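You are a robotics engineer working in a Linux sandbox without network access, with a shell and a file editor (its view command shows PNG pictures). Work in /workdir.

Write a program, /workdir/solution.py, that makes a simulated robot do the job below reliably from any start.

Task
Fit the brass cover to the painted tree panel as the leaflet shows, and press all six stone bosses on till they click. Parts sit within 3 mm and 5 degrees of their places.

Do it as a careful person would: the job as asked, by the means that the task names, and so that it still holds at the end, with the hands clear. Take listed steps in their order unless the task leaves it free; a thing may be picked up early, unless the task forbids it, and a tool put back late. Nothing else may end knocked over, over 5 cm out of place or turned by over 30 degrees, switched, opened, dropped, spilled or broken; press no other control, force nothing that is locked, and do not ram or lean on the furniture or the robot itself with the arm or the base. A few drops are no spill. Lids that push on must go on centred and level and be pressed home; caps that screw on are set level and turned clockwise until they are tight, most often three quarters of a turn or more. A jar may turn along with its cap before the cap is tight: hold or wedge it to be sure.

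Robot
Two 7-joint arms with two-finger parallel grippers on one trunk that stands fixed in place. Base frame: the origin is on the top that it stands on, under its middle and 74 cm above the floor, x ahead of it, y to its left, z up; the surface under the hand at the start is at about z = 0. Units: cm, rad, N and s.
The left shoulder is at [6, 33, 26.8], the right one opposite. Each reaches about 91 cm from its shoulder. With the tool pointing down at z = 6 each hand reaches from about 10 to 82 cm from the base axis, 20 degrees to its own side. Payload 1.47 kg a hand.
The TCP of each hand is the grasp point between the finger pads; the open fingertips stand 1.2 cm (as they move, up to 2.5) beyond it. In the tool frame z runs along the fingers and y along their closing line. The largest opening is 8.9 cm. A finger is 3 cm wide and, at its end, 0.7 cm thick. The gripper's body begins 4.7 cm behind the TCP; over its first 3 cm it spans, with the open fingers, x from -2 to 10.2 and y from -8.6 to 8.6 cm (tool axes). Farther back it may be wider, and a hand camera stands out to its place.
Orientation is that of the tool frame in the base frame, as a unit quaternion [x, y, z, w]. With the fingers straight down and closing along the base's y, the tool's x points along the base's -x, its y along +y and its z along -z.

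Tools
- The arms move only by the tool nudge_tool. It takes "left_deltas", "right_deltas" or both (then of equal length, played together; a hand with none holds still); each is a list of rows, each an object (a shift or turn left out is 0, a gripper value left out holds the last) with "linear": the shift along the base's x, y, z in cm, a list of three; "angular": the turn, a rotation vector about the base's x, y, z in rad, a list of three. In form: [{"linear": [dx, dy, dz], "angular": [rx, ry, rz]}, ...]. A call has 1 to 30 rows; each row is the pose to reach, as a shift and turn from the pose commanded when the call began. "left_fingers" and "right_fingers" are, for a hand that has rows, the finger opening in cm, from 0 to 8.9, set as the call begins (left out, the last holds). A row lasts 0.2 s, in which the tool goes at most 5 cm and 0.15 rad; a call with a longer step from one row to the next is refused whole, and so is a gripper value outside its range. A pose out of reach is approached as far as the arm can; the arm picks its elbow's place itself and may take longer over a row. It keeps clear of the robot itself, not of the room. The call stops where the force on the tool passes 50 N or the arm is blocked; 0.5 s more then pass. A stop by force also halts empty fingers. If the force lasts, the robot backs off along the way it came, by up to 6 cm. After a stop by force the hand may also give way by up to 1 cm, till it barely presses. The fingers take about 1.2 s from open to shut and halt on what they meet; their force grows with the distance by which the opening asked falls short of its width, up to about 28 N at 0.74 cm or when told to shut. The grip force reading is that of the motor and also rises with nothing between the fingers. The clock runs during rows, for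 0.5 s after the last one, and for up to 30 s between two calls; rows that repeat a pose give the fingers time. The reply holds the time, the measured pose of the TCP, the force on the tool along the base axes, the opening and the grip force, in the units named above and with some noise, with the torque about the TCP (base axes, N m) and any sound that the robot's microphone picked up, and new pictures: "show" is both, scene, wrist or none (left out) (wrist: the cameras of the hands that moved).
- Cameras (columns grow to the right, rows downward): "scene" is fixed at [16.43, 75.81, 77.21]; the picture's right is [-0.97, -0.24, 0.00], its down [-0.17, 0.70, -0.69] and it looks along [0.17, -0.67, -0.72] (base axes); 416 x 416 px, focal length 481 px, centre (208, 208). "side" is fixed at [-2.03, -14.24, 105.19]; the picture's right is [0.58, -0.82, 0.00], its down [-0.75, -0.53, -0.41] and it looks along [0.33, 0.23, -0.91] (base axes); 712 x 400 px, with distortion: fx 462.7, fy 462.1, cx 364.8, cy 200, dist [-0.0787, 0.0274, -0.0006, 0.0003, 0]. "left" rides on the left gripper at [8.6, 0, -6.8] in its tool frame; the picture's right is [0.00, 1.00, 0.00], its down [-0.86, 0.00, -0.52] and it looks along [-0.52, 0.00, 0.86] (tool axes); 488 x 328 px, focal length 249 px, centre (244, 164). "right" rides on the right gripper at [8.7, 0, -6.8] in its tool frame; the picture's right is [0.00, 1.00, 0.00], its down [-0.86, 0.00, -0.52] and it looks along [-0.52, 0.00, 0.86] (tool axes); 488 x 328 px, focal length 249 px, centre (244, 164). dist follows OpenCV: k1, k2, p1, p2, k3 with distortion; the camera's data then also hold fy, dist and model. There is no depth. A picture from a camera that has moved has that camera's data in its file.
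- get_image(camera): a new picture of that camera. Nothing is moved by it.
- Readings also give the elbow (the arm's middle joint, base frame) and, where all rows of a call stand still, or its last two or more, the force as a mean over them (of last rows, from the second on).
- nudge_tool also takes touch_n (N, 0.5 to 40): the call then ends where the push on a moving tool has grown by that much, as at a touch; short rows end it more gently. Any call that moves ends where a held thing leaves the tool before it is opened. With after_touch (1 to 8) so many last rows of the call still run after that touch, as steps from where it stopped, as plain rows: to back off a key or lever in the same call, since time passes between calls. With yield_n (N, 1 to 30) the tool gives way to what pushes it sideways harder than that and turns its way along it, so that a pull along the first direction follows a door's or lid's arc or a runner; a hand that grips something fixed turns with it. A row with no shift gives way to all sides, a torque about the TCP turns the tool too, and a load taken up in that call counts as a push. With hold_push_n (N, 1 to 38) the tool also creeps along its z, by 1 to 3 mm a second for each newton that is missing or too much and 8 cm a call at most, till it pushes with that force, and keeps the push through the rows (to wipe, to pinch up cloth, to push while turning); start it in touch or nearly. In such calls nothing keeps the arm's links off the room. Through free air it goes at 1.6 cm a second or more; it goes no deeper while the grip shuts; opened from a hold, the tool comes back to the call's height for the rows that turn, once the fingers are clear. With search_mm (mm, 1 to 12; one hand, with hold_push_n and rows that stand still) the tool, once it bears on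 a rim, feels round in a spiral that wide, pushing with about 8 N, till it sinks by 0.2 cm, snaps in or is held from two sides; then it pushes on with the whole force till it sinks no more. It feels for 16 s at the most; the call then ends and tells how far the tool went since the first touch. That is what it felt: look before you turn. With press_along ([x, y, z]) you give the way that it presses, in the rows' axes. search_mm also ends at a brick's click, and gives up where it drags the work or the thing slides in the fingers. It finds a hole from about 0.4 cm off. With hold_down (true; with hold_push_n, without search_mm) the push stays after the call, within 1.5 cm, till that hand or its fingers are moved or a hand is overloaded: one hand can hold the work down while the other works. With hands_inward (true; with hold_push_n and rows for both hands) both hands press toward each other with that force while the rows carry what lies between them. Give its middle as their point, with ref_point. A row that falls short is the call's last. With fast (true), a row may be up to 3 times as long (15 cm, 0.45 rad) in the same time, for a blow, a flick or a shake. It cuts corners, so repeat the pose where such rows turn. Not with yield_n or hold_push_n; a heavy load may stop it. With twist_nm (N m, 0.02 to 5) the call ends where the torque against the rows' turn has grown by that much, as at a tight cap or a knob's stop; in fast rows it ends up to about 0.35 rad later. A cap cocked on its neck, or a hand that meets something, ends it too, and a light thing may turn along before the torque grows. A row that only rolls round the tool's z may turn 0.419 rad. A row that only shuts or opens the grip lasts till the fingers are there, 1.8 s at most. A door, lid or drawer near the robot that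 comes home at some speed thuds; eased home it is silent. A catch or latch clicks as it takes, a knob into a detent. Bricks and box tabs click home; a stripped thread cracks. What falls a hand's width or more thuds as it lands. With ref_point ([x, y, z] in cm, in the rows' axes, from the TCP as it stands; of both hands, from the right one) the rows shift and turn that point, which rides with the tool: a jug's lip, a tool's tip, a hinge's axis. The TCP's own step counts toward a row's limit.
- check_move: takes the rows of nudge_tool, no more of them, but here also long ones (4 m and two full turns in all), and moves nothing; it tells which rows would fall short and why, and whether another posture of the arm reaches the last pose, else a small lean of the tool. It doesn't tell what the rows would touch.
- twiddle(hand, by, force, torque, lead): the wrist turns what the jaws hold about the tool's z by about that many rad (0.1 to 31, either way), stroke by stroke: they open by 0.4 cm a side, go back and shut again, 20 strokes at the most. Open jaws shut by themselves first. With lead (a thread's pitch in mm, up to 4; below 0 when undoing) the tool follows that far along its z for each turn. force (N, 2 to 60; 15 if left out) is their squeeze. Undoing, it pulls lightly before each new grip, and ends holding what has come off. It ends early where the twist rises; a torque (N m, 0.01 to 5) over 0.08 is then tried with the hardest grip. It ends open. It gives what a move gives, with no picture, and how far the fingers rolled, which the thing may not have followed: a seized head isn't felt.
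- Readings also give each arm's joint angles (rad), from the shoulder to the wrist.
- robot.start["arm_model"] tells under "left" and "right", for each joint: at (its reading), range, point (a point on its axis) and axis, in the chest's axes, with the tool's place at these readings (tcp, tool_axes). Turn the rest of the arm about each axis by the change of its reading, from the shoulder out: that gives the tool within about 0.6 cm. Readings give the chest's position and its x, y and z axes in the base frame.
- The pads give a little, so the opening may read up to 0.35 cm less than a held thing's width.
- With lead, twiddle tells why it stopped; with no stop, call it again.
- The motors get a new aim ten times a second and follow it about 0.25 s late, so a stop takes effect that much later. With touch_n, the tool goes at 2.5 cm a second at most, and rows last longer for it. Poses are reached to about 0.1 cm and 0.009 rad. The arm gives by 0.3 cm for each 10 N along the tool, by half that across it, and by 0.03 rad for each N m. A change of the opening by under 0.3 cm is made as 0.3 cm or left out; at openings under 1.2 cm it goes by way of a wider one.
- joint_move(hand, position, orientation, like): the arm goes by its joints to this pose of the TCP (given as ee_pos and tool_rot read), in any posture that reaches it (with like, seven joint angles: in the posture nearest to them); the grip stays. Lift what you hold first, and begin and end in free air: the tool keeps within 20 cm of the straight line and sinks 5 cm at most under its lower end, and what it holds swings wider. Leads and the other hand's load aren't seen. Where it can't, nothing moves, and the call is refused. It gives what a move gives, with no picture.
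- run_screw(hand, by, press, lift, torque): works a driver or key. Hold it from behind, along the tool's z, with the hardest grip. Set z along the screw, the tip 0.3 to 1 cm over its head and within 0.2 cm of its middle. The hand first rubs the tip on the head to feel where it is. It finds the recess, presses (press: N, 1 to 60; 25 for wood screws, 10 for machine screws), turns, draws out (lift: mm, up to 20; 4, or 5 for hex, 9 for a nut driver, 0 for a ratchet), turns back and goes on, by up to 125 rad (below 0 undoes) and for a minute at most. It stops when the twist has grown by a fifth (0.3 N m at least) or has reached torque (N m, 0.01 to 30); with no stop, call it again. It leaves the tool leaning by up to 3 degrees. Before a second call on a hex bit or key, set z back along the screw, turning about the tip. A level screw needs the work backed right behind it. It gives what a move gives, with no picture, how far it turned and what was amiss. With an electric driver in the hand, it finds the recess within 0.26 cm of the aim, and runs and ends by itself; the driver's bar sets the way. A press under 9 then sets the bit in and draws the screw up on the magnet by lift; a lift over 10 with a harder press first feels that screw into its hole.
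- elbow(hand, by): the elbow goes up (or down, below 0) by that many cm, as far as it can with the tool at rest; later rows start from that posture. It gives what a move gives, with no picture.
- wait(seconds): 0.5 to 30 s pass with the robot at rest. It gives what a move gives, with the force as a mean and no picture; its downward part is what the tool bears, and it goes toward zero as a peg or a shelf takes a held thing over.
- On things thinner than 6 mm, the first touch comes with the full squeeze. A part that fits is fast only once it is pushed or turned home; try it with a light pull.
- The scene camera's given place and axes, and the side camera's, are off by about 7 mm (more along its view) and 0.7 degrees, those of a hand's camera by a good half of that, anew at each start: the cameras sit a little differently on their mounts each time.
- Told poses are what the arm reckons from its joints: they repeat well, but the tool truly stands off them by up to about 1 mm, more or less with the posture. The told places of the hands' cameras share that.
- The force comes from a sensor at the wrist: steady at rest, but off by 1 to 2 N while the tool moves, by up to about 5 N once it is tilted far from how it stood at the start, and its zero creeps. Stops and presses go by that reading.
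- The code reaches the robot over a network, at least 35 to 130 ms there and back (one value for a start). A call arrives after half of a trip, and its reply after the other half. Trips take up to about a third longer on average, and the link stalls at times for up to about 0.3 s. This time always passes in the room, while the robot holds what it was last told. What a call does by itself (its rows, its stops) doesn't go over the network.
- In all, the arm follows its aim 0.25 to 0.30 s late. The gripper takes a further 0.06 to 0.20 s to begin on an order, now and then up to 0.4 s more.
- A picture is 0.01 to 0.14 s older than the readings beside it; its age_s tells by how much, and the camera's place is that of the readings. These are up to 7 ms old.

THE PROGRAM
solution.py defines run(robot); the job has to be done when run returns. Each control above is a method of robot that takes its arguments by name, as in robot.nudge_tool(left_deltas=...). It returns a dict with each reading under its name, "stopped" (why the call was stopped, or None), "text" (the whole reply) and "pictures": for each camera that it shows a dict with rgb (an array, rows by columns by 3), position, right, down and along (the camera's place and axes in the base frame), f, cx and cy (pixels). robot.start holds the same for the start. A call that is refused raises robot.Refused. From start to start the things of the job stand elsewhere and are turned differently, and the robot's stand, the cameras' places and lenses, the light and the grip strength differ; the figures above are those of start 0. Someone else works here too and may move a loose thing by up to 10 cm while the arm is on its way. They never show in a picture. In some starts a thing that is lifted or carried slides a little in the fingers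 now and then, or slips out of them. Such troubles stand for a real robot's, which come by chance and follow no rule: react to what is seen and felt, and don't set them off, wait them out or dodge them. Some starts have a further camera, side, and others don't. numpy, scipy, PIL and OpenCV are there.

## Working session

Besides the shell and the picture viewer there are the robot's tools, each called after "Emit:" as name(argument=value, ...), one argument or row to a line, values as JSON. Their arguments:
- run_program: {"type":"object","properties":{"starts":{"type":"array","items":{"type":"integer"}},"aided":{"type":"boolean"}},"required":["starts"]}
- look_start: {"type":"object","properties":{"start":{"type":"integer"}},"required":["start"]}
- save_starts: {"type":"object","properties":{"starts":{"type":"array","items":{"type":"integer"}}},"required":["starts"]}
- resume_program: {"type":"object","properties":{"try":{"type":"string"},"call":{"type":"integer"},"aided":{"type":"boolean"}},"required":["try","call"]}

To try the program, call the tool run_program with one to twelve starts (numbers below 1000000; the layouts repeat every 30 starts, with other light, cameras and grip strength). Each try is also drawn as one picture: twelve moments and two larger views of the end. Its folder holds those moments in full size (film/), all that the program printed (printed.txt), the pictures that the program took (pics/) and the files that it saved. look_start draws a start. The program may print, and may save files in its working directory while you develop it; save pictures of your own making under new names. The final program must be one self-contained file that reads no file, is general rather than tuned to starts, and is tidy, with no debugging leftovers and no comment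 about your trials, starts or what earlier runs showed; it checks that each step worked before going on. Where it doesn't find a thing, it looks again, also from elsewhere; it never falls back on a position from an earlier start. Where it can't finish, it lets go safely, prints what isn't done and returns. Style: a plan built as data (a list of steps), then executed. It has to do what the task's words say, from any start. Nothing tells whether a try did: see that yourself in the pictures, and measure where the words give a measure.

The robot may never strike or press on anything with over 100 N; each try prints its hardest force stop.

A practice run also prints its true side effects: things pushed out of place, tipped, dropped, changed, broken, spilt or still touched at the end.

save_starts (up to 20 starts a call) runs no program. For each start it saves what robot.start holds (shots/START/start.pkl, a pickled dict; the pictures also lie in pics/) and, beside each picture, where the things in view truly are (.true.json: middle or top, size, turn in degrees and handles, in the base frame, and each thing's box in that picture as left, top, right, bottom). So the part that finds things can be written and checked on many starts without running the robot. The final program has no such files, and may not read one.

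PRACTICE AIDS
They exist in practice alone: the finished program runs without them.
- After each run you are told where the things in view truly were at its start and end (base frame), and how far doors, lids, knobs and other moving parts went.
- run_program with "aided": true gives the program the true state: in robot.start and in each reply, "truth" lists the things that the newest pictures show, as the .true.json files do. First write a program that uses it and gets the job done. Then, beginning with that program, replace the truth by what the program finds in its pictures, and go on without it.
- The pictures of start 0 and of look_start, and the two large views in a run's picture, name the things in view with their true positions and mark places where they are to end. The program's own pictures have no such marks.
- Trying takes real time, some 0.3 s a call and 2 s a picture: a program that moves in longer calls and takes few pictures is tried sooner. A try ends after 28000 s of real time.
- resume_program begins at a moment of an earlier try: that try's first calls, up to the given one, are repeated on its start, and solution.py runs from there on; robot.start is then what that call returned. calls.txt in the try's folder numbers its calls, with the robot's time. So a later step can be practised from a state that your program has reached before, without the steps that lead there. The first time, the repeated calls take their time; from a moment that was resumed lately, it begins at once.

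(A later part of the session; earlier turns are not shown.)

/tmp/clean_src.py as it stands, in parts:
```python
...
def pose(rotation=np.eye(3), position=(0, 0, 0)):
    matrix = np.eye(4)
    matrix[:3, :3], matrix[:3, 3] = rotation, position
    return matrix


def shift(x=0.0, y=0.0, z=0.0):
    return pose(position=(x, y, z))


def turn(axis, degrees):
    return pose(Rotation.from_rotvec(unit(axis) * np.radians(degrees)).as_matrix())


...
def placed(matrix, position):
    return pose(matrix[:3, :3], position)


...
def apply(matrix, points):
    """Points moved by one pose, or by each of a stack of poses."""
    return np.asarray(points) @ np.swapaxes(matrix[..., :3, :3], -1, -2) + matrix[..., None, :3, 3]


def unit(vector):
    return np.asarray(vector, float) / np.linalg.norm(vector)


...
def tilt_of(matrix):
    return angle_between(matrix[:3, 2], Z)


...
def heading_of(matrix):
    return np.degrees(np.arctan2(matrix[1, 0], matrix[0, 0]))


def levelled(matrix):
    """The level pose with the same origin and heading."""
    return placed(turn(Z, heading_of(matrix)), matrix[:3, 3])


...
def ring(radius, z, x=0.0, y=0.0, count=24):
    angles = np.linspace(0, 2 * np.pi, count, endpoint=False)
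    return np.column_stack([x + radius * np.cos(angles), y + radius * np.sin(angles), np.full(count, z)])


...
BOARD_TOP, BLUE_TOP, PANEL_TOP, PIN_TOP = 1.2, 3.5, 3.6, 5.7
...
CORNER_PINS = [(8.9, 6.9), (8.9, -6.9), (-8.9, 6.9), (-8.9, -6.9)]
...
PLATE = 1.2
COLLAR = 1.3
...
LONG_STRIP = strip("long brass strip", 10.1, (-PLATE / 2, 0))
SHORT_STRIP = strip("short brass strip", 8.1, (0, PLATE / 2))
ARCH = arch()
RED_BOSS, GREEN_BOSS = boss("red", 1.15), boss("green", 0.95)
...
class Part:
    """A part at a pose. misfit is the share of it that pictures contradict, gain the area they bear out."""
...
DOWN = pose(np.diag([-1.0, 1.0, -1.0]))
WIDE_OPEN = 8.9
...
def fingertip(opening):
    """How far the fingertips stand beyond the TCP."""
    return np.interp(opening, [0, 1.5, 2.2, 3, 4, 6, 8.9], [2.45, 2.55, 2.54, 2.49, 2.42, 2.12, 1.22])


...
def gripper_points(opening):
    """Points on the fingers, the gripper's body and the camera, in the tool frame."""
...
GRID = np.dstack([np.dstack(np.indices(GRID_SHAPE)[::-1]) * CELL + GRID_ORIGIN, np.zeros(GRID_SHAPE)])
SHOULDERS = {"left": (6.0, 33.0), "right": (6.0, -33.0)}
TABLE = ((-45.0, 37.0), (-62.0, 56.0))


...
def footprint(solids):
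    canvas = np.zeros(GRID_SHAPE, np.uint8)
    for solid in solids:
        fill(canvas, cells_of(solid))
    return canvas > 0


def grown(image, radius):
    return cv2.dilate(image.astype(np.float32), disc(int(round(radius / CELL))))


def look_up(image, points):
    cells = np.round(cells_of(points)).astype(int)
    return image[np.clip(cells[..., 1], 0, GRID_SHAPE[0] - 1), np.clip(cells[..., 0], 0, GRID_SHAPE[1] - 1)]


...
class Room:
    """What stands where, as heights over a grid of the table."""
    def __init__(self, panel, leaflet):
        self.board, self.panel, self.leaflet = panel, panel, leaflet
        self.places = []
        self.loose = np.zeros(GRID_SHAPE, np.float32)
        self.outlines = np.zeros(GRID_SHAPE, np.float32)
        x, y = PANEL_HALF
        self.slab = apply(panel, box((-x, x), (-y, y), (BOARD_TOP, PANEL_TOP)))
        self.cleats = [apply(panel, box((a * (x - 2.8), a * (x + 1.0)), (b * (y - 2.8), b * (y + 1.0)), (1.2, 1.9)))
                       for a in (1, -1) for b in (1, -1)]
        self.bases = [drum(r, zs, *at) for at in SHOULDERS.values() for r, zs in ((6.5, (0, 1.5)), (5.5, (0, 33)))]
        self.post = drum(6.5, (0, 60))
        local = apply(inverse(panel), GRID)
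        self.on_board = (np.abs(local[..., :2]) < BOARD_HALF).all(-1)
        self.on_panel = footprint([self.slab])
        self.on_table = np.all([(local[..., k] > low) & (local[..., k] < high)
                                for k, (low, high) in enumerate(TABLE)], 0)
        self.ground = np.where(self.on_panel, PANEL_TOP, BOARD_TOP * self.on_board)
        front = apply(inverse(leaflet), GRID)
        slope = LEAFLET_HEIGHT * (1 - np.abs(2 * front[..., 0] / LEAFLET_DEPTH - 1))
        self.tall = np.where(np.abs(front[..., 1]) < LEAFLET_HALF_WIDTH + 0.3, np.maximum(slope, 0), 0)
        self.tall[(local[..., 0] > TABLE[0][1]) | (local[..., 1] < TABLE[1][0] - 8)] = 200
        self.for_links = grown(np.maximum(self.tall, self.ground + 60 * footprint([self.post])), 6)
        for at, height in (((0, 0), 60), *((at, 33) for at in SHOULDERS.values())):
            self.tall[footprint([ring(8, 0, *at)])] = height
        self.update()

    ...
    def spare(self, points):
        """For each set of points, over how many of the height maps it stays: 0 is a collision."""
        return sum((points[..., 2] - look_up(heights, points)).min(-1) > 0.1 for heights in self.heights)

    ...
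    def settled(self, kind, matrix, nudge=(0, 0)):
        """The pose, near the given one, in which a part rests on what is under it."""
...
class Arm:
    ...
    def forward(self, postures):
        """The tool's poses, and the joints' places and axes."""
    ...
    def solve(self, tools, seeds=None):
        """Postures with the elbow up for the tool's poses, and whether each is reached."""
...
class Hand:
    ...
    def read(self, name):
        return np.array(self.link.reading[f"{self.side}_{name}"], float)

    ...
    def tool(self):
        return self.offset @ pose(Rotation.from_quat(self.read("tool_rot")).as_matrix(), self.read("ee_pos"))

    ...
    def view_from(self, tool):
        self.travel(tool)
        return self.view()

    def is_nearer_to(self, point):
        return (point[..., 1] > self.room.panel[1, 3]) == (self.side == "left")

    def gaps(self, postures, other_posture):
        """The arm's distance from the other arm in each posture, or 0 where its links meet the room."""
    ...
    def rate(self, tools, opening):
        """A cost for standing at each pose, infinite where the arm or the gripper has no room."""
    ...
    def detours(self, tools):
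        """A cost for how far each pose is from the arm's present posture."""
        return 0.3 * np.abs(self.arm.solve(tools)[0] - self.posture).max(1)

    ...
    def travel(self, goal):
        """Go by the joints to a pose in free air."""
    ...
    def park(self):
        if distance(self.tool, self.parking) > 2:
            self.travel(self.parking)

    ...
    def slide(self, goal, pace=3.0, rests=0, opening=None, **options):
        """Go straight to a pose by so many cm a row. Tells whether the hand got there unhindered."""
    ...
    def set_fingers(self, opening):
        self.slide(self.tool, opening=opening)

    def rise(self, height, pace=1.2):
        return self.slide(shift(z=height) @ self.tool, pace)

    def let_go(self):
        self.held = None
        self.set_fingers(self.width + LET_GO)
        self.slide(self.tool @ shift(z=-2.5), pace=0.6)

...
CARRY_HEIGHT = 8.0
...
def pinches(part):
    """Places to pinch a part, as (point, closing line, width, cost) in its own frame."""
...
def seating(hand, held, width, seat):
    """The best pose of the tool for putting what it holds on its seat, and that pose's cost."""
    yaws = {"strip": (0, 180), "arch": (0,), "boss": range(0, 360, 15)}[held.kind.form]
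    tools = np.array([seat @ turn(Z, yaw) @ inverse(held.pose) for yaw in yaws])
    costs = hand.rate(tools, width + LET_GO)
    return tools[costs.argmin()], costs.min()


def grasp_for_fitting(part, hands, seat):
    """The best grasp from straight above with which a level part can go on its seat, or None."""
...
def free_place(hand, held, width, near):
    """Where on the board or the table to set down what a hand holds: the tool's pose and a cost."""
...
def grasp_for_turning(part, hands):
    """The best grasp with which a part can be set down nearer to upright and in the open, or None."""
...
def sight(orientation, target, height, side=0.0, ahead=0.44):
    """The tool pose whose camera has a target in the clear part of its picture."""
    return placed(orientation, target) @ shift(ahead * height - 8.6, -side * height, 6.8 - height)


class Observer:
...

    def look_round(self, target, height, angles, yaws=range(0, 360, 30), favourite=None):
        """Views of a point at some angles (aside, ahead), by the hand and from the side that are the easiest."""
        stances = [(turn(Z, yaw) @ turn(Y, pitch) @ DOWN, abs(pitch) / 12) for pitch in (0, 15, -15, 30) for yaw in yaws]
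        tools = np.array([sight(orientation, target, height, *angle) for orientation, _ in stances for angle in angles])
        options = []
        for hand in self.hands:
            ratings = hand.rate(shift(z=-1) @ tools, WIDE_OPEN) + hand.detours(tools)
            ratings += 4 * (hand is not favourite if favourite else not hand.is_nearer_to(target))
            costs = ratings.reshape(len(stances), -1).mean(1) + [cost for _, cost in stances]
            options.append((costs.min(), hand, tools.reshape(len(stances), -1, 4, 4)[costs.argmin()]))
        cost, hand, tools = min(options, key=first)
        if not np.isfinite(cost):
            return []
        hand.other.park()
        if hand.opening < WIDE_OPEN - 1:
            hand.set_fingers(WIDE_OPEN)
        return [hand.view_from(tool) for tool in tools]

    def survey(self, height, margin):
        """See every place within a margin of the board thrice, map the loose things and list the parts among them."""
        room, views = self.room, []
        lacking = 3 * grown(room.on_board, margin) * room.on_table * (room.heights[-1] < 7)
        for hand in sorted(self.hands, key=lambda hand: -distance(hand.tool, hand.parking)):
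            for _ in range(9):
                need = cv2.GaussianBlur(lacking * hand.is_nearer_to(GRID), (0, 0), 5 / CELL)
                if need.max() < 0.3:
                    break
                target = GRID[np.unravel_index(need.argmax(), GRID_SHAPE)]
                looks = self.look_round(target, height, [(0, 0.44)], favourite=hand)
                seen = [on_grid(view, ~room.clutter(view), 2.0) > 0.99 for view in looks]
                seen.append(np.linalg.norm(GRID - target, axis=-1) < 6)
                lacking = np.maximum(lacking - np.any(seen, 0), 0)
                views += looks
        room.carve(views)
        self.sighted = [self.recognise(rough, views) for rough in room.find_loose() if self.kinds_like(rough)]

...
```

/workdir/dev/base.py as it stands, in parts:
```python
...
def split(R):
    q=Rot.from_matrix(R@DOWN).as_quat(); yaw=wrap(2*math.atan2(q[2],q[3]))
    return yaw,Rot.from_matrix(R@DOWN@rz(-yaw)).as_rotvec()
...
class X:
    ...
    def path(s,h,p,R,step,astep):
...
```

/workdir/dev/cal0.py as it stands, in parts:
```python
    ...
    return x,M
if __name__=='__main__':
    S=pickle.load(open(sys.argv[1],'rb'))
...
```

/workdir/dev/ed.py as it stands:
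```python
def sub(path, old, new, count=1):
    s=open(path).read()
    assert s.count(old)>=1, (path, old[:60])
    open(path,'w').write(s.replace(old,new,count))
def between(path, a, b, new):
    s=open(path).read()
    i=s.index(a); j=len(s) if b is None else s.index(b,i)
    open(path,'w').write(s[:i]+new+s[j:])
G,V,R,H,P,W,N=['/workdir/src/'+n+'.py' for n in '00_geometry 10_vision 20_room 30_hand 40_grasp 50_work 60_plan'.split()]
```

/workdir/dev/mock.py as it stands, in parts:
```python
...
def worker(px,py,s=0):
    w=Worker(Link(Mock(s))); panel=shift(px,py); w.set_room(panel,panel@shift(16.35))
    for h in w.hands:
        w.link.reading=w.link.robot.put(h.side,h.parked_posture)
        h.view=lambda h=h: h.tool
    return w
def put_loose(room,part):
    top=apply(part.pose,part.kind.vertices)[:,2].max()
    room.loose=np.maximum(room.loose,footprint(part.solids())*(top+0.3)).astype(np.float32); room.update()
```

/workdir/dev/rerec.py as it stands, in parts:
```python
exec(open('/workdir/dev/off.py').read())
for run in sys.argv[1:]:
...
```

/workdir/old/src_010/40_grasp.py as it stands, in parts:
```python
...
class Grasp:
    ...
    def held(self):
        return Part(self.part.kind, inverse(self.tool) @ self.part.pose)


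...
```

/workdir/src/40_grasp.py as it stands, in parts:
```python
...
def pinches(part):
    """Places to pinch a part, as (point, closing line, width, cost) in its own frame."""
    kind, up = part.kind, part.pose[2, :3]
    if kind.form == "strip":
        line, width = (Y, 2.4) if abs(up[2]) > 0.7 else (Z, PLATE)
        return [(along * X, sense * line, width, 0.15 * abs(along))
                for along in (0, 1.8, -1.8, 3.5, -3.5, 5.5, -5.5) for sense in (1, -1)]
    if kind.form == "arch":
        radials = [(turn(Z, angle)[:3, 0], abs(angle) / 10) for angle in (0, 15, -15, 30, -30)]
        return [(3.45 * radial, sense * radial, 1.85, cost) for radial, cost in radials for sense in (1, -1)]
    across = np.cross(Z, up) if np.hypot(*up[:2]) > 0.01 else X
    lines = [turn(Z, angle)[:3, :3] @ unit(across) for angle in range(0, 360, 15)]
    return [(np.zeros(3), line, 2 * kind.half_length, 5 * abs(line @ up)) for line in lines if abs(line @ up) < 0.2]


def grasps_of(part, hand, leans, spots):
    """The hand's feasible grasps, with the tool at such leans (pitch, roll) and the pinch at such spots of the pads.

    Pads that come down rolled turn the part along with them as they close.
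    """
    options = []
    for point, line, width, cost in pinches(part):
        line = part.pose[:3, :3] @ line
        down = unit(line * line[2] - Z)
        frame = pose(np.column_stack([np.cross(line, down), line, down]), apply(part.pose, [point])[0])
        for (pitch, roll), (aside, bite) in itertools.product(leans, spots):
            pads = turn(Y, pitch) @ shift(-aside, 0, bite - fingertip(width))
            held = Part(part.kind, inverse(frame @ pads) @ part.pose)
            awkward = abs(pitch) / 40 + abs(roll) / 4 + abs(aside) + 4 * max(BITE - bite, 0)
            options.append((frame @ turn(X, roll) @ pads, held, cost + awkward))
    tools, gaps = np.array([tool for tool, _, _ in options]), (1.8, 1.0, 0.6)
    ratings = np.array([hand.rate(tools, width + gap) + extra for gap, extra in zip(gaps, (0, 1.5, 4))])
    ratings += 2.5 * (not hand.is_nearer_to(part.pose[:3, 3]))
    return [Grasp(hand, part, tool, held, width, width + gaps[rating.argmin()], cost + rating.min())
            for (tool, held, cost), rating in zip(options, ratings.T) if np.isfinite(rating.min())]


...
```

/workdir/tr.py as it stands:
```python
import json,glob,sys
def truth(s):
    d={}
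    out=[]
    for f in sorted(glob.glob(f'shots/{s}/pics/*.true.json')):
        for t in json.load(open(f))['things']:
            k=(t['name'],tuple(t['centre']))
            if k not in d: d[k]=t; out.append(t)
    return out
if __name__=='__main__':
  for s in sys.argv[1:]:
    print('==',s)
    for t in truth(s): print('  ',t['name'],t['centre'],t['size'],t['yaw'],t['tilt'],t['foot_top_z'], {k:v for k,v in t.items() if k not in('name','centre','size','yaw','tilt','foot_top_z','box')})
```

```bash
cd /workdir && cp -r src old/src_015 && python3 - <<'E'
exec(open('dev/ed.py').read())
sub(R,'''TABLE = ((-45.0, 37.0), (-62.0, 56.0))
''','''TABLE = ((-32.0, 31.0), (-55.0, 55.0))
WALL_AHEAD, WALL_RIGHT = 37.0, -62.0
''')
sub(R,'''        self.tall[(local[..., 0] > TABLE[0][1]) | (local[..., 1] < TABLE[1][0] - 8)] = 200
        self.for_links = grown(np.maximum(self.tall, self.ground + 60 * footprint([self.post])), 6)
        for at, height in (((0, 0), 60), *((at, 33) for at in SHOULDERS.values())):
            self.tall[footprint([ring(8, 0, *at)])] = height
''','''        self.tall[(local[..., 0] > WALL_AHEAD) | (local[..., 1] < WALL_RIGHT) | footprint([self.post])] = 200
        self.for_links = grown(np.maximum(self.tall, self.ground), 6)
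        self.tall[footprint([ring(8, 0, *at) for at in SHOULDERS.values()])] = 33
        self.tall[footprint([ring(8, 0)]) | (GRID[..., 0] < 0)] = 200
''')
between(W,'    def look_round(','    def survey(','''    def look_round(self, target, height, angles, yaws=range(0, 360, 30), favourite=None):
        """Views of a point at some angles (aside, ahead), by the hand and from the side that are the easiest.

        Where there is no room for them, the hand leans further, stands off and keeps the angles narrower.
        """
        for pitches, zoom, spread in (((0, 15, -15, 30), 1, 1), ((0, 20, 35, 45), 1.25, 0.55), ((20, 40, 55), 1.6, 0.3)):
            tools = np.array([[sight(turn(Z, yaw) @ turn(Y, pitch) @ DOWN, target, zoom * height, spread * aside, ahead)
                               for aside, ahead in angles] for pitch in pitches for yaw in yaws])
            options, poses = [], tools.reshape(-1, 4, 4)
            for hand in self.hands:
                ratings = hand.rate(shift(z=-1) @ poses, WIDE_OPEN) + hand.detours(poses)
                ratings += 4 * (hand is not favourite if favourite else not hand.is_nearer_to(target))
                costs = ratings.reshape(len(tools), -1).mean(1) + np.repeat(np.abs(pitches) / 12, len(yaws))
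                options.append((costs.min(), hand, tools[costs.argmin()]))
            cost, hand, tools = min(options, key=first)
            if np.isfinite(cost):
                hand.other.park()
                if hand.opening < WIDE_OPEN - 1:
                    hand.set_fingers(WIDE_OPEN)
                return [hand.view_from(tool) for tool in tools]
        return []

''')
E
cat > dev/mc.py <<'E'
"""Monte Carlo of look/grasp/route feasibility: python3 dev/mc.py kind seed n"""
exec(open('/workdir/dev/off.py').read()); exec(open('/workdir/dev/mock.py').read())
PLACES={'boss':[shift(*p,PANEL_TOP+PLATE+COLLAR/2) for p in CORNER_PINS],'arch':[shift(1.8,0,4.2)],'strip':[shift(0,6.9,4.2),shift(0,-6.9,4.2)]}
def trial(px,py,part,others=(),verbose=False):
    w=worker(px,py); room=w.room; out=[]
    for o in others: put_loose(room,o)
    place=PLACES[part.kind.form][0] if part.kind is not SHORT_STRIP else shift(8.9,0,4.2)@turn(Z,90)
    try:
        for rnd in range(5):
            stage='look'
            pos=part.pose[:3,3]
            if part.kind.form=='strip':
                yaws=[heading_of(part.pose)+e+a for e in (0,180) for a in (0,20,-20,45,-45,90)]; v=w.look_round(pos,24,[(0.38,0.47),(-0.38,0.47)],yaws)
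            else: v=w.look_round(pos,18,[(0.38,0.5),(-0.38,0.5),(0,0.4 if part.kind is ARCH else 0.15)])
            if not v: return 'NOLOOK',out
            stage='grasp'
            fitting=grasp_for_fitting(part,w.hands,room.panel@place)
            turning=None if fitting and fitting.cost<5 else grasp_for_turning(part,w.hands)
            g,fits=(turning,False) if turning and (fitting is None or turning.cost+3<fitting.cost) else (fitting,True)
            if g is None: return 'NOGRASP',out
            h=g.hand; out.append('%s%.0f/%.0f'%(h.side[0],180-tilt_of(g.tool),g.cost))
            stage='hover'; h.other.park(); h.set_fingers(g.opening); h.travel(shift(z=max(5.0,CARRY_HEIGHT-part.pose[2,3]))@g.tool); h.slide(g.tool); h.set_fingers(g.width)
            h.held,h.width=g.held,g.width; h.rise(CARRY_HEIGHT-apply(part.pose,part.kind.vertices)[:,2].min())
            if fits:
                stage='seat'; tool,c=seating(h,h.held,h.width,room.panel@place); h.travel(shift(z=CARRY_HEIGHT-place[2,3]+part.kind.underside)@tool)
                return 'ok',out
            stage='down'; tool,c=free_place(h,h.held,h.width,h.tool[:3,3]*(1,1,0)); h.travel(shift(z=CARRY_HEIGHT-2)@tool); h.slide(tool)
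            T=tool@h.held.pose; h.let_go(); h.rise(5); t=tilt_of(T)
            if part.kind.form=='boss':
                if t<=30: T=levelled(T)
                else:
                    ax=np.cross(Z,T[:3,2]); T=placed(turn(ax,(90 if t<110 else 135)-t)@T,T[:3,3])
            else: T=levelled(T)
            T=shift(z=look_up(room.support,T[:3,3])-apply(T,part.kind.vertices)[:,2].min())@T
            part=Part(part.kind,T)
        return 'ROUNDS',out
    except Setback as e:
        return 'NOWAY-'+stage,out
def lying(px,py,kind,x,y,yaw,tilt):
    room=Room(shift(px,py),shift(px+16.35,py))
    T=shift(x,y)@turn(Z,yaw)@turn(Y,tilt)
    T=shift(z=look_up(room.support,T[:3,3])-apply(T,kind.vertices)[:,2].min())@T
    pts=apply(T,kind.points)
    if look_up(room.on_panel,pts).any() or (look_up(room.tall,pts)>0).any() or not look_up(room.on_table,pts).all(): return None
    if kind.form!='boss' and np.ptp(look_up(room.support,pts))>0.1: T=room.settled(kind,T,(0.1,0.1))
    return Part(kind,T)
if __name__=='__main__':
    name,seed,n=sys.argv[1],int(sys.argv[2]),int(sys.argv[3]); rng=np.random.default_rng(seed); k=0
    while k<n:
        px,py=rng.choice([30.9,35.9]),rng.choice([-15,-10,-5,0,5])
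        kind={'boss':RED_BOSS,'arch':ARCH,'long':LONG_STRIP,'short':SHORT_STRIP}[name]
        x,y=px+rng.uniform(-23,23),py+rng.uniform(-42,48); yaw=rng.uniform(-180,180); tilt=rng.choice([0,0,0,90,135,180]) if name=='boss' else 0
        if len(sys.argv)>4 and min(np.hypot(x-6,abs(y)-33),np.hypot(x,y))>20 and x<px+10: continue
        part=lying(px,py,kind,x,y,yaw,tilt)
        if part is None: continue
        k+=1; t=time.time(); r,out=trial(px,py,part)
        print(r,name,'panel',px,py,'at %.1f %.1f yaw %.0f tilt %.0f'%(x,y,yaw,tilt_of(part.pose)),'dbase %.1f dpost %.1f dleaf %.1f'%(np.hypot(x-6,abs(y)-33),np.hypot(x,y),np.hypot(max(px+16.35-x,0),max(abs(y-py)-21,0))),out,'%.0fs'%(time.time()-t),flush=True)
E
nproc; export OMP_NUM_THREADS=1 OPENBLAS_NUM_THREADS=1; time (for s in 1 2 3 4; do timeout 500 python3 dev/mc.py boss $s 20 hard > /tmp/mc_$s.txt 2>&1 & done; wait); cat /tmp/mc_?.txt | cut -d' ' -f1 | sort | uniq -c; cat /tmp/mc_?.txt | grep -v "^ok"
```

```text
2
     11 NOGRASP
      3 NOWAY-hover
     66 ok
NOGRASP boss panel 30.9 5 at 46.0 -0.2 yaw 18 tilt 0 dbase 51.7 dpost 46.0 dleaf 1.3 [] 3s
NOGRASP boss panel 35.9 -5 at 50.9 32.7 yaw 58 tilt 180 dbase 44.9 dpost 60.5 dleaf 16.7 [] 2s
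NOGRASP boss panel 30.9 0 at 15.5 -8.2 yaw -66 tilt 135 dbase 26.5 dpost 17.5 dleaf 31.8 [] 1s
NOGRASP boss panel 35.9 -5 at 51.1 -2.2 yaw 69 tilt 90 dbase 54.6 dpost 51.1 dleaf 1.2 [] 2s
NOGRASP boss panel 30.9 -10 at 15.8 -35.7 yaw 37 tilt 0 dbase 10.2 dpost 39.0 dleaf 31.8 [] 3s
NOGRASP boss panel 30.9 -5 at 46.0 -37.1 yaw -159 tilt 0 dbase 40.2 dpost 59.0 dleaf 11.1 [] 2s
NOGRASP boss panel 30.9 0 at 50.7 -23.4 yaw 47 tilt 90 dbase 45.8 dpost 55.9 dleaf 2.4 [] 1s
NOWAY-hover boss panel 30.9 5 at 14.6 25.9 yaw -75 tilt 0 dbase 11.2 dpost 29.7 dleaf 32.6 ['r60/14'] 4s
NOGRASP boss panel 30.9 -5 at 50.3 -28.5 yaw 126 tilt 90 dbase 44.5 dpost 57.8 dleaf 2.5 [] 1s
NOWAY-hover boss panel 35.9 -15 at 13.0 -26.4 yaw 97 tilt 180 dbase 9.6 dpost 29.4 dleaf 39.3 ['l60/15'] 4s
NOGRASP boss panel 30.9 -5 at 49.0 -29.0 yaw -31 tilt 90 dbase 43.1 dpost 56.9 dleaf 3.0 [] 2s
NOGRASP boss panel 35.9 -10 at 51.2 -20.2 yaw 48 tilt 180 dbase 47.0 dpost 55.0 dleaf 1.0 [] 3s
NOWAY-hover boss panel 30.9 -10 at 19.2 31.4 yaw -61 tilt 180 dbase 13.3 dpost 36.8 dleaf 34.7 ['r60/10'] 3s
NOGRASP boss panel 30.9 -15 at 15.3 16.5 yaw -119 tilt 0 dbase 19.0 dpost 22.5 dleaf 33.6 [] 2s
real	2m27.496s
user	4m36.617s
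sys	0m2.015s
```

```bash
cd /workdir && python3 - <<'E'
exec(open('dev/ed.py').read())
sub(P,'''    ratings += 2.5 * (not hand.is_nearer_to(part.pose[:3, 3]))
''','''    ratings += 2.5 * (not hand.is_nearer_to(part.pose[:3, 3]))
    usable = np.isfinite(ratings).any(0)
    ratings[:, usable] += 0.1 * hand.rate(shift(z=CARRY_HEIGHT) @ tools[usable], 4.2)
''')
sub('dev/mc.py','''    if kind.form!='boss' and np.ptp''','''    if kind.form=='boss' and (np.ptp(look_up(room.support,pts))>0.1 or np.hypot(max(px+16.35-x,0),max(abs(y-py)-21,0))<2.5): return None
    if kind.form!='boss' and np.ptp''')
E
export OMP_NUM_THREADS=1 OPENBLAS_NUM_THREADS=1; time (for s in 1 2; do timeout 550 python3 dev/mc.py boss $s 70 hard > /tmp/mc_$s.txt 2>&1 & done; wait); cat /tmp/mc_[12].txt | cut -d' ' -f1 | sort | uniq -c; cat /tmp/mc_[12].txt | grep -v "^ok"
```

```text
     15 NOGRASP
      1 NOLOOK
      1 NOWAY-hover
    123 ok
NOGRASP boss panel 35.9 -5 at 52.5 18.9 yaw 37 tilt 90 dbase 48.6 dpost 55.8 dleaf 2.9 [] 1s
NOGRASP boss panel 35.9 5 at 15.3 37.5 yaw 113 tilt 0 dbase 10.3 dpost 40.5 dleaf 38.7 [] 1s
NOGRASP boss panel 35.9 5 at 49.2 8.2 yaw -99 tilt 90 dbase 49.8 dpost 49.8 dleaf 3.1 [] 1s
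NOGRASP boss panel 35.9 5 at 19.6 40.6 yaw -24 tilt 0 dbase 15.6 dpost 45.1 dleaf 35.7 [] 1s
NOLOOK boss panel 30.9 0 at 12.9 43.1 yaw 63 tilt 0 dbase 12.3 dpost 45.0 dleaf 40.9 [] 0s
NOGRASP boss panel 30.9 0 at 12.9 24.2 yaw -57 tilt 0 dbase 11.2 dpost 27.4 dleaf 34.5 [] 1s
NOGRASP boss panel 30.9 5 at 13.9 23.6 yaw 56 tilt 135 dbase 12.3 dpost 27.4 dleaf 33.4 [] 1s
NOGRASP boss panel 30.9 -15 at 19.5 -31.3 yaw 87 tilt 90 dbase 13.6 dpost 36.9 dleaf 27.7 [] 1s
NOGRASP boss panel 35.9 0 at 14.7 27.1 yaw -94 tilt 0 dbase 10.5 dpost 30.9 dleaf 38.1 [] 1s
NOGRASP boss panel 30.9 5 at 8.5 44.6 yaw -95 tilt 0 dbase 11.9 dpost 45.4 dleaf 43.0 [] 1s
NOGRASP boss panel 30.9 -5 at 12.3 26.0 yaw -64 tilt 90 dbase 9.4 dpost 28.8 dleaf 36.4 [] 0s
NOGRASP boss panel 30.9 5 at 9.3 4.2 yaw -47 tilt 135 dbase 29.0 dpost 10.2 dleaf 38.0 [] 1s
NOWAY-hover boss panel 35.9 5 at 22.6 -27.0 yaw 150 tilt 135 dbase 17.7 dpost 35.2 dleaf 31.6 ['r51/6'] 1s
NOGRASP boss panel 35.9 0 at 17.6 -38.0 yaw 103 tilt 90 dbase 12.6 dpost 41.8 dleaf 38.6 [] 1s
NOGRASP boss panel 30.9 -10 at 16.7 36.9 yaw 43 tilt 90 dbase 11.4 dpost 40.5 dleaf 40.0 [] 0s
NOGRASP boss panel 30.9 -15 at 12.2 22.0 yaw -141 tilt 135 dbase 12.6 dpost 25.2 dleaf 38.5 [] 1s
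NOGRASP boss panel 30.9 -10 at 24.9 31.6 yaw 8 tilt 90 dbase 19.0 dpost 40.3 dleaf 30.4 [] 0s
real	3m37.345s
user	7m6.496s
sys	0m2.085s
```

```bash
cd /workdir && python3 - <<'E'
exec(open('dev/ed.py').read())
sub(P,'''    return [(np.zeros(3), line, 2 * kind.half_length, 5 * abs(line @ up)) for line in lines if abs(line @ up) < 0.2]
''','''    sides = [(np.zeros(3), line, 2 * kind.half_length, 10 * abs(line @ up)) for line in lines if abs(line @ up) < 0.45]
    return sides + [(np.zeros(3) + 0.3 * Z, sense * Z, COLLAR + 0.6, 4) for sense in (1, -1) if abs(up[2]) < 0.2]
'''.replace('np.zeros(3) + 0.3 * Z','0.3 * Z'))
E
cat > /tmp/t1.py <<'E'
__name__='x'
exec(open('/workdir/dev/mc.py').read())
cases=[l.split() for f in ('/tmp/mc_1.txt','/tmp/mc_2.txt') for l in open(f) if not l.startswith('ok')]
for c in cases:
    px,py,x,y,yaw,tilt=[float(c[i]) for i in (3,4,6,7,9,11)]
    part=lying(px,py,RED_BOSS,x,y,yaw,tilt)
    if part is None: continue
    r=trial(px,py,part)
    w=worker(px,py); info=''
    if r[0]!='ok':
      for h in w.hands:
        tools=[]
        for point,line,width,cost in pinches(part):
            line=part.pose[:3,:3]@line; down=unit(line*line[2]-Z); frame=pose(np.column_stack([np.cross(line,down),line,down]),apply(part.pose,[point])[0])
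            tools+=[frame@turn(Y,p)@shift(-a,0,b-fingertip(width)) for p in (0,-10,-20,10,20,35,50,60) for a in (0,-1,1) for b in (0.1,0.3,0.6)]
        tools=np.array(tools); ok=w.room.spare(apply(tools,gripper_points(2.9)))>0
        if ok.any():
            q,re=h.arm.solve(tools[ok]); g=h.gaps(q,h.other.parked_posture)>13.3
            any2=np.zeros(len(q),bool)
            for q3,q5,q6,q7 in itertools.product((0,),(-1.5,0,1.5),(1.1,),(-2,0,2)):
                s=q.copy(); s[:,1:]=(0,q3,2.1,q5,q6,q7); q2,r2=h.arm.solve(tools[ok],s); any2|=r2&(h.gaps(q2,h.other.parked_posture)>13.3)
            info+=' %s free %d reach %d gap %d multi %d;'%(h.side,ok.sum(),re.sum(),(re&g).sum(),any2.sum())
    print(' '.join(c[3:14]),r,info,flush=True)
E
OMP_NUM_THREADS=1 python3 /tmp/t1.py
```

```text
35.9 -5 at 52.5 18.9 yaw 37 tilt 90 dbase 48.6 ('ok', ['l52/17', 'l0/0']) 
35.9 5 at 15.3 37.5 yaw 113 tilt 0 dbase 10.3 ('NOGRASP', [])  left free 3 reach 0 gap 0 multi 3; right free 3 reach 0 gap 0 multi 0;
35.9 5 at 49.2 8.2 yaw -99 tilt 90 dbase 49.8 ('ok', ['l10/11', 'r0/0']) 
35.9 5 at 19.6 40.6 yaw -24 tilt 0 dbase 15.6 ('NOGRASP', [])  left free 15 reach 0 gap 0 multi 2; right free 15 reach 0 gap 0 multi 0;
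30.9 0 at 12.9 43.1 yaw 63 tilt 0 dbase 12.3 ('NOLOOK', [])  left free 40 reach 0 gap 0 multi 5; right free 40 reach 1 gap 1 multi 1;
30.9 0 at 12.9 24.2 yaw -57 tilt 0 dbase 11.2 ('NOGRASP', [])  left free 7 reach 0 gap 0 multi 0; right free 7 reach 6 gap 5 multi 5;
30.9 5 at 13.9 23.6 yaw 56 tilt 135 dbase 12.3 ('NOGRASP', []) 
30.9 -15 at 19.5 -31.3 yaw 87 tilt 90 dbase 13.6 ('ok', ['r52/7', 'l0/0']) 
35.9 0 at 14.7 27.1 yaw -94 tilt 0 dbase 10.5 ('NOGRASP', [])  left free 6 reach 0 gap 0 multi 1; right free 6 reach 6 gap 6 multi 6;
30.9 5 at 8.5 44.6 yaw -95 tilt 0 dbase 11.9 ('NOGRASP', [])  left free 26 reach 0 gap 0 multi 2; right free 26 reach 0 gap 0 multi 0;
30.9 -5 at 12.3 26.0 yaw -64 tilt 90 dbase 9.4 ('NOGRASP', []) 
30.9 5 at 9.3 4.2 yaw -47 tilt 135 dbase 29.0 ('NOGRASP', []) 
35.9 5 at 22.6 -27.0 yaw 150 tilt 135 dbase 17.7 ('ok', ['r20/4', 'r20/3', 'r0/1']) 
35.9 0 at 17.6 -38.0 yaw 103 tilt 90 dbase 12.6 ('ok', ['r38/10', 'r20/3', 'r0/1']) 
30.9 -10 at 16.7 36.9 yaw 43 tilt 90 dbase 11.4 ('ok', ['l61/9', 'l0/1']) 
30.9 -15 at 12.2 22.0 yaw -141 tilt 135 dbase 12.6 ('ok', ['l40/12', 'r10/4', 'l0/1']) 
30.9 -10 at 24.9 31.6 yaw 8 tilt 90 dbase 19.0 ('ok', ['l18/15', 'l0/1']) 
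```

```bash
cd /workdir && cat > /tmp/t2.py <<'E'
__name__='x'
exec(open('/workdir/dev/mc.py').read())
sys.path.insert(0,'/workdir')
from tr import truth
for s in range(30):
    T=truth(s); pan=[t for t in T if 'panel' in t['name']][0]['centre']; px,py=pan[:2]
    for t in T:
        c=np.array(t['centre']); d=min(np.hypot(c[0]-6,abs(c[1])-33),np.hypot(c[0],c[1])+4)
        if 'boss' in t['name'] and d<17.5:
            kind=RED_BOSS if 'red' in t['name'] else GREEN_BOSS
            res=[]
            for yaw in ([0] if t['tilt'] in (0,180) else [180] if t['tilt']<60 else range(0,180,30)):
                P=shift(*c)@turn(Z,yaw)@turn(Y,t['tilt'])@shift(z=-0.3)
                if t['tilt']==0: P[2,3]=0.65+1.2*(c[2]>1.5)
                r=trial(px,py,Part(kind,P)); res.append((r[0],r[1][:1]))
            print(s,t['name'][:5],c,t['yaw'],t['tilt'],'d%.1f'%d,res,flush=True)
E
OMP_NUM_THREADS=1 python3 /tmp/t2.py
```

```text
0 red s [19.7 32.8  1.4] 155.0 41 d13.7 [('ok', ['r51/14'])]
0 green [18.2 24.6  0.9] 76.0 133 d14.8 [('ok', ['l23/5']), ('ok', ['l35/5']), ('ok', ['l36/9']), ('ok', ['l35/7']), ('ok', ['l23/13']), ('ok', ['l36/7'])]
1 red s [22.4 31.5  2.2] -44.0 0 d16.5 [('ok', ['l20/3'])]
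4 green [22.9 31.5  2.2] -4.0 0 d17.0 [('ok', ['l20/3'])]
7 green [16.3 19.5  2.2] -71.0 0 d17.0 [('ok', ['l20/3'])]
7 green [20.3 39.4  2.2] 97.0 0 d15.7 [('ok', ['l20/3'])]
9 green [21.1 26.7  2.2] 127.0 0 d16.4 [('ok', ['l20/3'])]
11 red s [18.3 22.4  1. ] -6.0 135 d16.2 [('ok', ['r20/5']), ('ok', ['l35/5']), ('ok', ['l50/10']), ('ok', ['l35/11']), ('ok', ['l23/12']), ('ok', ['l23/7'])]
12 red s [11.2 20.2  1.2] 84.0 86 d13.8 [('ok', ['l52/7']), ('ok', ['l61/11']), ('ok', ['l25/6']), ('ok', ['l25/6']), ('ok', ['l20/4']), ('ok', ['l25/6'])]
12 green [18.8 25.5  2.2] 12.0 0 d14.8 [('ok', ['l20/3'])]
13 red s [21.2 30.1  2.2] 64.0 0 d15.5 [('ok', ['l20/3'])]
14 red s [17.  29.5  1. ] 31.0 180 d11.5 [('ok', ['r60/8'])]
16 red s [18.1 32.5  2.2] -23.0 0 d12.1 [('ok', ['r60/7'])]
16 red s [12.3 -2.2  1. ] 47.0 144 d16.5 [('ok', ['l20/1']), ('ok', ['l13/3']), ('ok', ['l50/6']), ('ok', ['l38/10']), ('ok', ['l26/10']), ('ok', ['l25/11'])]
22 red s [18.9 23.8  2.2] 50.0 0 d15.8 [('ok', ['l20/3'])]
22 red s [18.4 29.6  2.2] 23.0 0 d12.9 [('ok', ['r60/6'])]
25 red s [22.  34.2  2.2] -142.0 0 d16.0 [('ok', ['l20/3'])]
25 red s [22.1 26.8  2.2] 102.0 0 d17.3 [('ok', ['l20/3'])]
27 red s [19.6 25.6  1.4] -108.0 43 d15.5 [('ok', ['l36/9'])]
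28 green [17.8 31.8  2.2] -10.0 0 d11.9 [('ok', ['r60/7'])]
29 red s [16.8 30.8  2.2] -180.0 0 d11.0 [('ok', ['r60/9'])]
```

```bash
cd /workdir && cat > /tmp/t3.py <<'E'
__name__='x'
exec(open('/workdir/dev/mc.py').read())
for px,py,c in ((30.9,-5,(16.8,30.8,1.85)),(30.9,0,(18.4,29.6,1.85))):
  w=worker(px,py)
  for h in w.hands:
    for p in (-20,0,10,20,35,50,60):
        row=[]
        for yaw in range(-90,91,15):
            y=yaw+(180 if p<0 else 0)
            T=shift(*c)@turn(Z,y)@turn(Y,p)@DOWN@shift(-(1 if p>40 else 0)*-1,0,0.3-fingertip(2.3))
            Ts=np.array([T,shift(z=8)@T]); q,ok=h.arm.solve(Ts); g=h.gaps(q,h.other.parked_posture); sp=w.room.spare(apply(Ts,gripper_points(2.9)))
            row.append('%d%d %2.0f/%2.0f'%(sp[0],ok[0],g[0],g[1]))
        print(h.side[0],'%3d'%p,' | '.join(row))
E
OMP_NUM_THREADS=1 python3 /tmp/t3.py
```

```text
l -20 00 50/48 | 00 48/49 | 00 51/52 | 00 53/54 | 00 56/56 | 00 58/58 | 00 60/59 | 00 61/60 | 00 61/61 | 00 60/60 | 00 58/59 | 00 52/56 | 00 51/52
l   0 00 59/58 | 00 59/58 | 00 59/58 | 00 59/58 | 00 59/58 | 00 51/57 | 00 59/58 | 00 57/57 | 00 55/55 | 00 54/54 | 00 53/53 | 00 53/53 | 00 53/53
l  10 00 60/56 | 00 60/56 | 00 59/56 | 00 59/57 | 00 58/57 | 00 49/57 | 00 62/58 | 00 57/57 | 00 55/56 | 00 53/55 | 00 52/55 | 00 51/54 | 00 51/54
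l  20 00 56/51 | 00 50/51 | 00 51/52 | 00 53/54 | 00 55/56 | 00 56/58 | 00 59/58 | 00 59/58 | 00 59/57 | 00 59/57 | 00 58/57 | 00 51/56 | 00 49/52
l  35 00 42/44 | 00 45/45 | 00 48/48 | 00 51/51 | 00 55/55 | 00 58/58 | 00 59/58 | 00 60/59 | 00 60/59 | 01 61/59 | 00 60/58 | 00 59/54 | 00 52/49
l  50 00 40/39 | 00 42/41 | 00 45/45 | 00 50/49 | 00 54/54 | 00 58/59 | 00 59/58 | 00 60/60 | 00 61/61 | 00 61/60 | 00 61/60 | 00 61/57 | 00 61/53
l  60 00 38/37 | 00 40/39 | 00 44/43 | 00 49/49 | 00 53/54 | 00 57/59 | 00 60/59 | 00 62/60 | 00 62/61 | 00 63/61 | 00 63/61 | 00 63/60 | 00 63/59
r -20 01  0/ 0 | 01 11/ 9 | 01 12/10 | 01 13/11 | 01 13/12 | 01 13/12 | 01 13/12 | 01 13/13 | 01 13/13 | 00 12/12 | 00 10/11 | 00  0/ 0 | 00  0/ 0
r   0 01  0/ 0 | 01  0/ 0 | 01  0/ 0 | 01  0/ 0 | 01  0/ 0 | 01  0/ 0 | 01  0/ 0 | 01  0/ 0 | 01  0/ 0 | 01  0/ 0 | 01  0/ 0 | 00  7/ 8 | 00  0/ 0
r  10 01  0/ 0 | 01  0/ 0 | 01  9/ 9 | 01  8/ 8 | 01  7/ 8 | 01  7/ 7 | 01  7/ 7 | 01  8/ 7 | 01  8/ 7 | 01  9/ 7 | 01  8/ 7 | 00  8/ 8 | 00  0/ 0
r  20 01  0/ 0 | 01 10/ 9 | 01 10/ 9 | 01  9/ 9 | 01  9/ 8 | 01  9/ 8 | 01  9/ 7 | 01  9/ 7 | 01 10/ 7 | 00 10/ 7 | 00 10/ 8 | 00  0/ 0 | 00  0/ 0
r  35 01 11/ 9 | 01 12/ 9 | 01 12/ 9 | 01 12/ 9 | 01 12/ 9 | 01 12/ 9 | 01 12/10 | 00 12/ 9 | 00 12/ 9 | 00 13/ 9 | 00 12/ 9 | 00  0/ 0 | 00  0/ 0
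r  50 01 12/ 8 | 01 13/ 9 | 01 14/10 | 01 14/10 | 01 14/11 | 01 14/11 | 01 14/11 | 00 14/11 | 00 14/10 | 00 15/10 | 00 14/11 | 00  0/ 9 | 00  0/ 0
r  60 01 13/ 9 | 01 14/10 | 01 15/11 | 01 15/12 | 01 16/13 | 01 16/13 | 00 16/13 | 00 16/12 | 00 16/12 | 00 17/12 | 00 15/12 | 00 10/10 | 00  0/ 0
l -20 00 45/48 | 00 48/49 | 00 50/51 | 00 53/53 | 00 55/56 | 00 57/57 | 00 59/59 | 00 61/59 | 00 61/60 | 00 61/60 | 00 60/60 | 00 55/59 | 00 53/56
l   0 00 58/57 | 00 58/57 | 00 58/57 | 00 58/57 | 00 58/57 | 00 62/59 | 00 57/57 | 00 56/55 | 00 54/54 | 00 53/53 | 00 52/52 | 00 52/51 | 00 52/52
l  10 00 59/55 | 00 57/55 | 00 55/55 | 00 55/56 | 00 56/56 | 00 61/58 | 00 57/57 | 00 56/56 | 00 55/55 | 00 53/54 | 00 51/54 | 00 50/54 | 00 50/54
l  20 00 48/49 | 00 49/50 | 00 50/51 | 00 53/53 | 00 55/56 | 00 58/57 | 00 58/57 | 00 58/57 | 00 58/56 | 00 58/56 | 00 58/56 | 00 52/56 | 00 47/56
l  35 00 42/43 | 01 44/44 | 00 47/47 | 00 50/51 | 00 54/54 | 00 58/57 | 00 58/58 | 00 59/58 | 00 59/58 | 01 60/58 | 00 60/59 | 00 60/56 | 00 54/51
l  50 00 39/38 | 00 41/41 | 00 45/44 | 00 49/49 | 00 54/54 | 00 58/56 | 00 59/58 | 00 60/59 | 00 61/60 | 00 61/60 | 00 61/60 | 00 61/58 | 00 61/54
l  60 00 37/36 | 00 40/39 | 00 44/43 | 00 48/48 | 00 53/54 | 00 58/56 | 00 60/58 | 00 61/60 | 00 62/61 | 00 62/61 | 00 63/61 | 00 63/61 | 00 63/60
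r -20 01 11/10 | 01 13/11 | 01 14/12 | 01 15/13 | 01 15/13 | 01 15/13 | 01 15/14 | 01 15/14 | 01 14/14 | 01 13/13 | 00 12/12 | 00  0/11 | 00  0/ 0
r   0 01  8/ 0 | 01  8/ 0 | 01  8/ 0 | 01  8/ 0 | 01  7/ 0 | 01  7/ 0 | 01  7/ 0 | 01  8/ 0 | 01  8/ 0 | 01  8/ 0 | 01  8/ 0 | 00  8/ 9 | 01  8/ 0
r  10 01  9/ 9 | 01 10/ 9 | 01 10/10 | 01 10/ 9 | 01  9/ 8 | 01  9/ 8 | 01  9/ 7 | 01 10/ 7 | 01 10/ 7 | 01 10/ 8 | 01  9/ 9 | 00  9/ 9 | 00  0/ 0
r  20 01 11/10 | 01 12/10 | 01 12/10 | 01 11/ 9 | 01 11/ 9 | 01 11/ 8 | 01 11/ 8 | 01 11/ 8 | 01 12/ 8 | 01 12/ 9 | 00 12/ 9 | 00 10/ 9 | 00  0/ 0
r  35 01 13/10 | 01 13/10 | 01 14/10 | 01 14/10 | 01 14/10 | 01 14/11 | 01 14/11 | 00 14/11 | 00 14/10 | 00 14/10 | 00 13/10 | 00 10/10 | 00  0/ 0
r  50 01 14/10 | 01 15/11 | 01 16/11 | 01 16/12 | 01 16/12 | 01 16/13 | 01 16/13 | 00 16/12 | 00 16/12 | 00 16/12 | 00 15/12 | 00 10/10 | 00  0/ 0
r  60 01 15/11 | 01 16/12 | 01 17/13 | 01 17/14 | 01 18/14 | 01 18/15 | 00 18/15 | 00 17/14 | 00 18/13 | 00 18/13 | 00 16/13 | 00 11/11 | 00  0/ 0
```

```bash
cd /workdir && cat > /tmp/t4.py <<'E'
__name__='x'
exec(open('/workdir/dev/mc.py').read())
w=worker(30.9,-5,12); w.look_round(np.array((18.87,25.47,1.85)),18,[(0.38, 0.5), (-0.38, 0.5), (0, 0.15)])
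h=w.right; q0=h.posture; n=len(w.link.robot.moves); h.park()
for m in w.link.robot.moves: print(m)
q1=w.link.robot.moves[n][2]
Q=np.linspace(q0,q1,9); print(h.arm.forward(Q)[0][:,:3,3], h.gaps(Q,w.left.posture)); print(h.arm.forward(Q)[1][:,3])
E
OMP_NUM_THREADS=1 python3 /tmp/t4.py; cat dev/t_why.py | head -30
```

```text
('right', array([46.23, -9.88, 27.97]), array([ 0.32, -0.04,  0.05,  1.96,  0.33,  1.26, -0.98]))
('right', array([20.  , 16.92, 11.75]), array([ 1.02,  0.3 ,  0.11,  2.06,  0.67,  0.86, -1.96]))
('right', array([26.84, 28.77, 11.75]), array([ 0.96,  0.73,  0.17,  1.4 ,  0.48,  1.04, -1.77]))
('right', array([28.14, 20.12,  8.6 ]), array([ 0.87,  0.55,  0.16,  1.77,  0.56,  0.93, -1.97]))
('right', array([18.14, 27.12, 34.6 ]), array([ 1.11,  0.39,  0.1 ,  1.29,  0.49,  1.39, -1.49]))
('right', array([47.79, -8.35, 39.65]), array([ 0.36,  0.01,  0.05,  1.58,  0.24,  1.53, -0.75]))
('right', array([ 38.45, -46.11,  42.  ]), array([-0.38, -0.38, -0.  ,  1.86,  0.  ,  1.66,  0.  ]))
[[28.14 20.12  8.6 ]
 [27.39 21.84 11.7 ]
 [26.45 23.34 14.89]
 [25.36 24.61 18.13]
 [24.13 25.63 21.42]
 [22.77 26.4  24.73]
 [21.31 26.91 28.04]
 [19.76 27.14 31.34]
 [18.14 27.12 34.6 ]] [20.24 17.95 16.02 14.62 13.95 14.13 13.91 14.02 13.8 ]
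[[ 18.15 -17.32  49.  ]
 [ 17.43 -17.33  49.39]
 [ 16.72 -17.37  49.76]
 [ 16.01 -17.45  50.13]
 [ 15.31 -17.57  50.49]
 [ 14.63 -17.71  50.85]
 [ 13.96 -17.9   51.19]
 [ 13.31 -18.11  51.52]
 [ 12.68 -18.35  51.85]]

import re
def run(robot):
    link = Link(robot); L, R = Hand(link, 'left'), Hand(link, 'right'); L.other, R.other = R, L
    Link.call = lambda self, control, **k: _plain(self, control, **k)
    data = []
    def probe(h, theta, yaw, z, pitch):
        base = np.r_[SHOULDERS[h.other.side], z]; s = 1 if h is R else -1
        d = turn(Z, s * theta)[:3, 0]
        O = turn(np.cross(Z, d), pitch) @ turn(Z, s * yaw + 180) @ DOWN
        t = h.tool
        A, B = placed(O, base + 27 * d), placed(O, base + 6 * d)
        r = robot.check_move(**{h.side + '_deltas': [dict(linear=(T[:3, 3] - t[:3, 3]).tolist(), angular=rotation_between(t, T).tolist()) for T in (A, B)]})
        m = re.search(r'row 2: ([^;]*); short by ([\d.]+) cm', r['text'])
        if not m or 'row 1' in r['text']: return '  -  '
        rad = 6 + float(m.group(2))
        data.append((h.side, placed(O, base + rad * d), h.other.posture, m.group(1)))
        return '%4.1f%s' % (rad, ' ' if 'other arm' in m.group(1) else '?')
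    for h, angles in ((R, (50, 20, 0, 80)), (L, (-22, 0))):
        if h is L:
            R.travel(R.parking); L.travel(shift(35, -5, 20) @ turn(Z, 180 - 50) @ DOWN)
        for outward in angles:
            h.other.travel(shift(*SHOULDERS[h.other.side], 42) @ turn(Z, outward) @ shift(37) @ turn(Z, 180) @ DOWN)
            for yaw, z, pitch in ((60, 4, 0), (60, 12, 0), (0, 4, 0), (150, 4, 0), (-30, 4, 0), (60, 4, 15)):
                _say(h.side, outward, (yaw, z, pitch), ' '.join(probe(h, th, yaw, z, pitch) for th in (-70, -50, -30, -10, 10, 30)))
    _pk.dump(data, open('self.pkl', 'wb'))
def _plain(self, control, **k):
    r = getattr(self.robot, control)(**k); self.reading = r; return r
```

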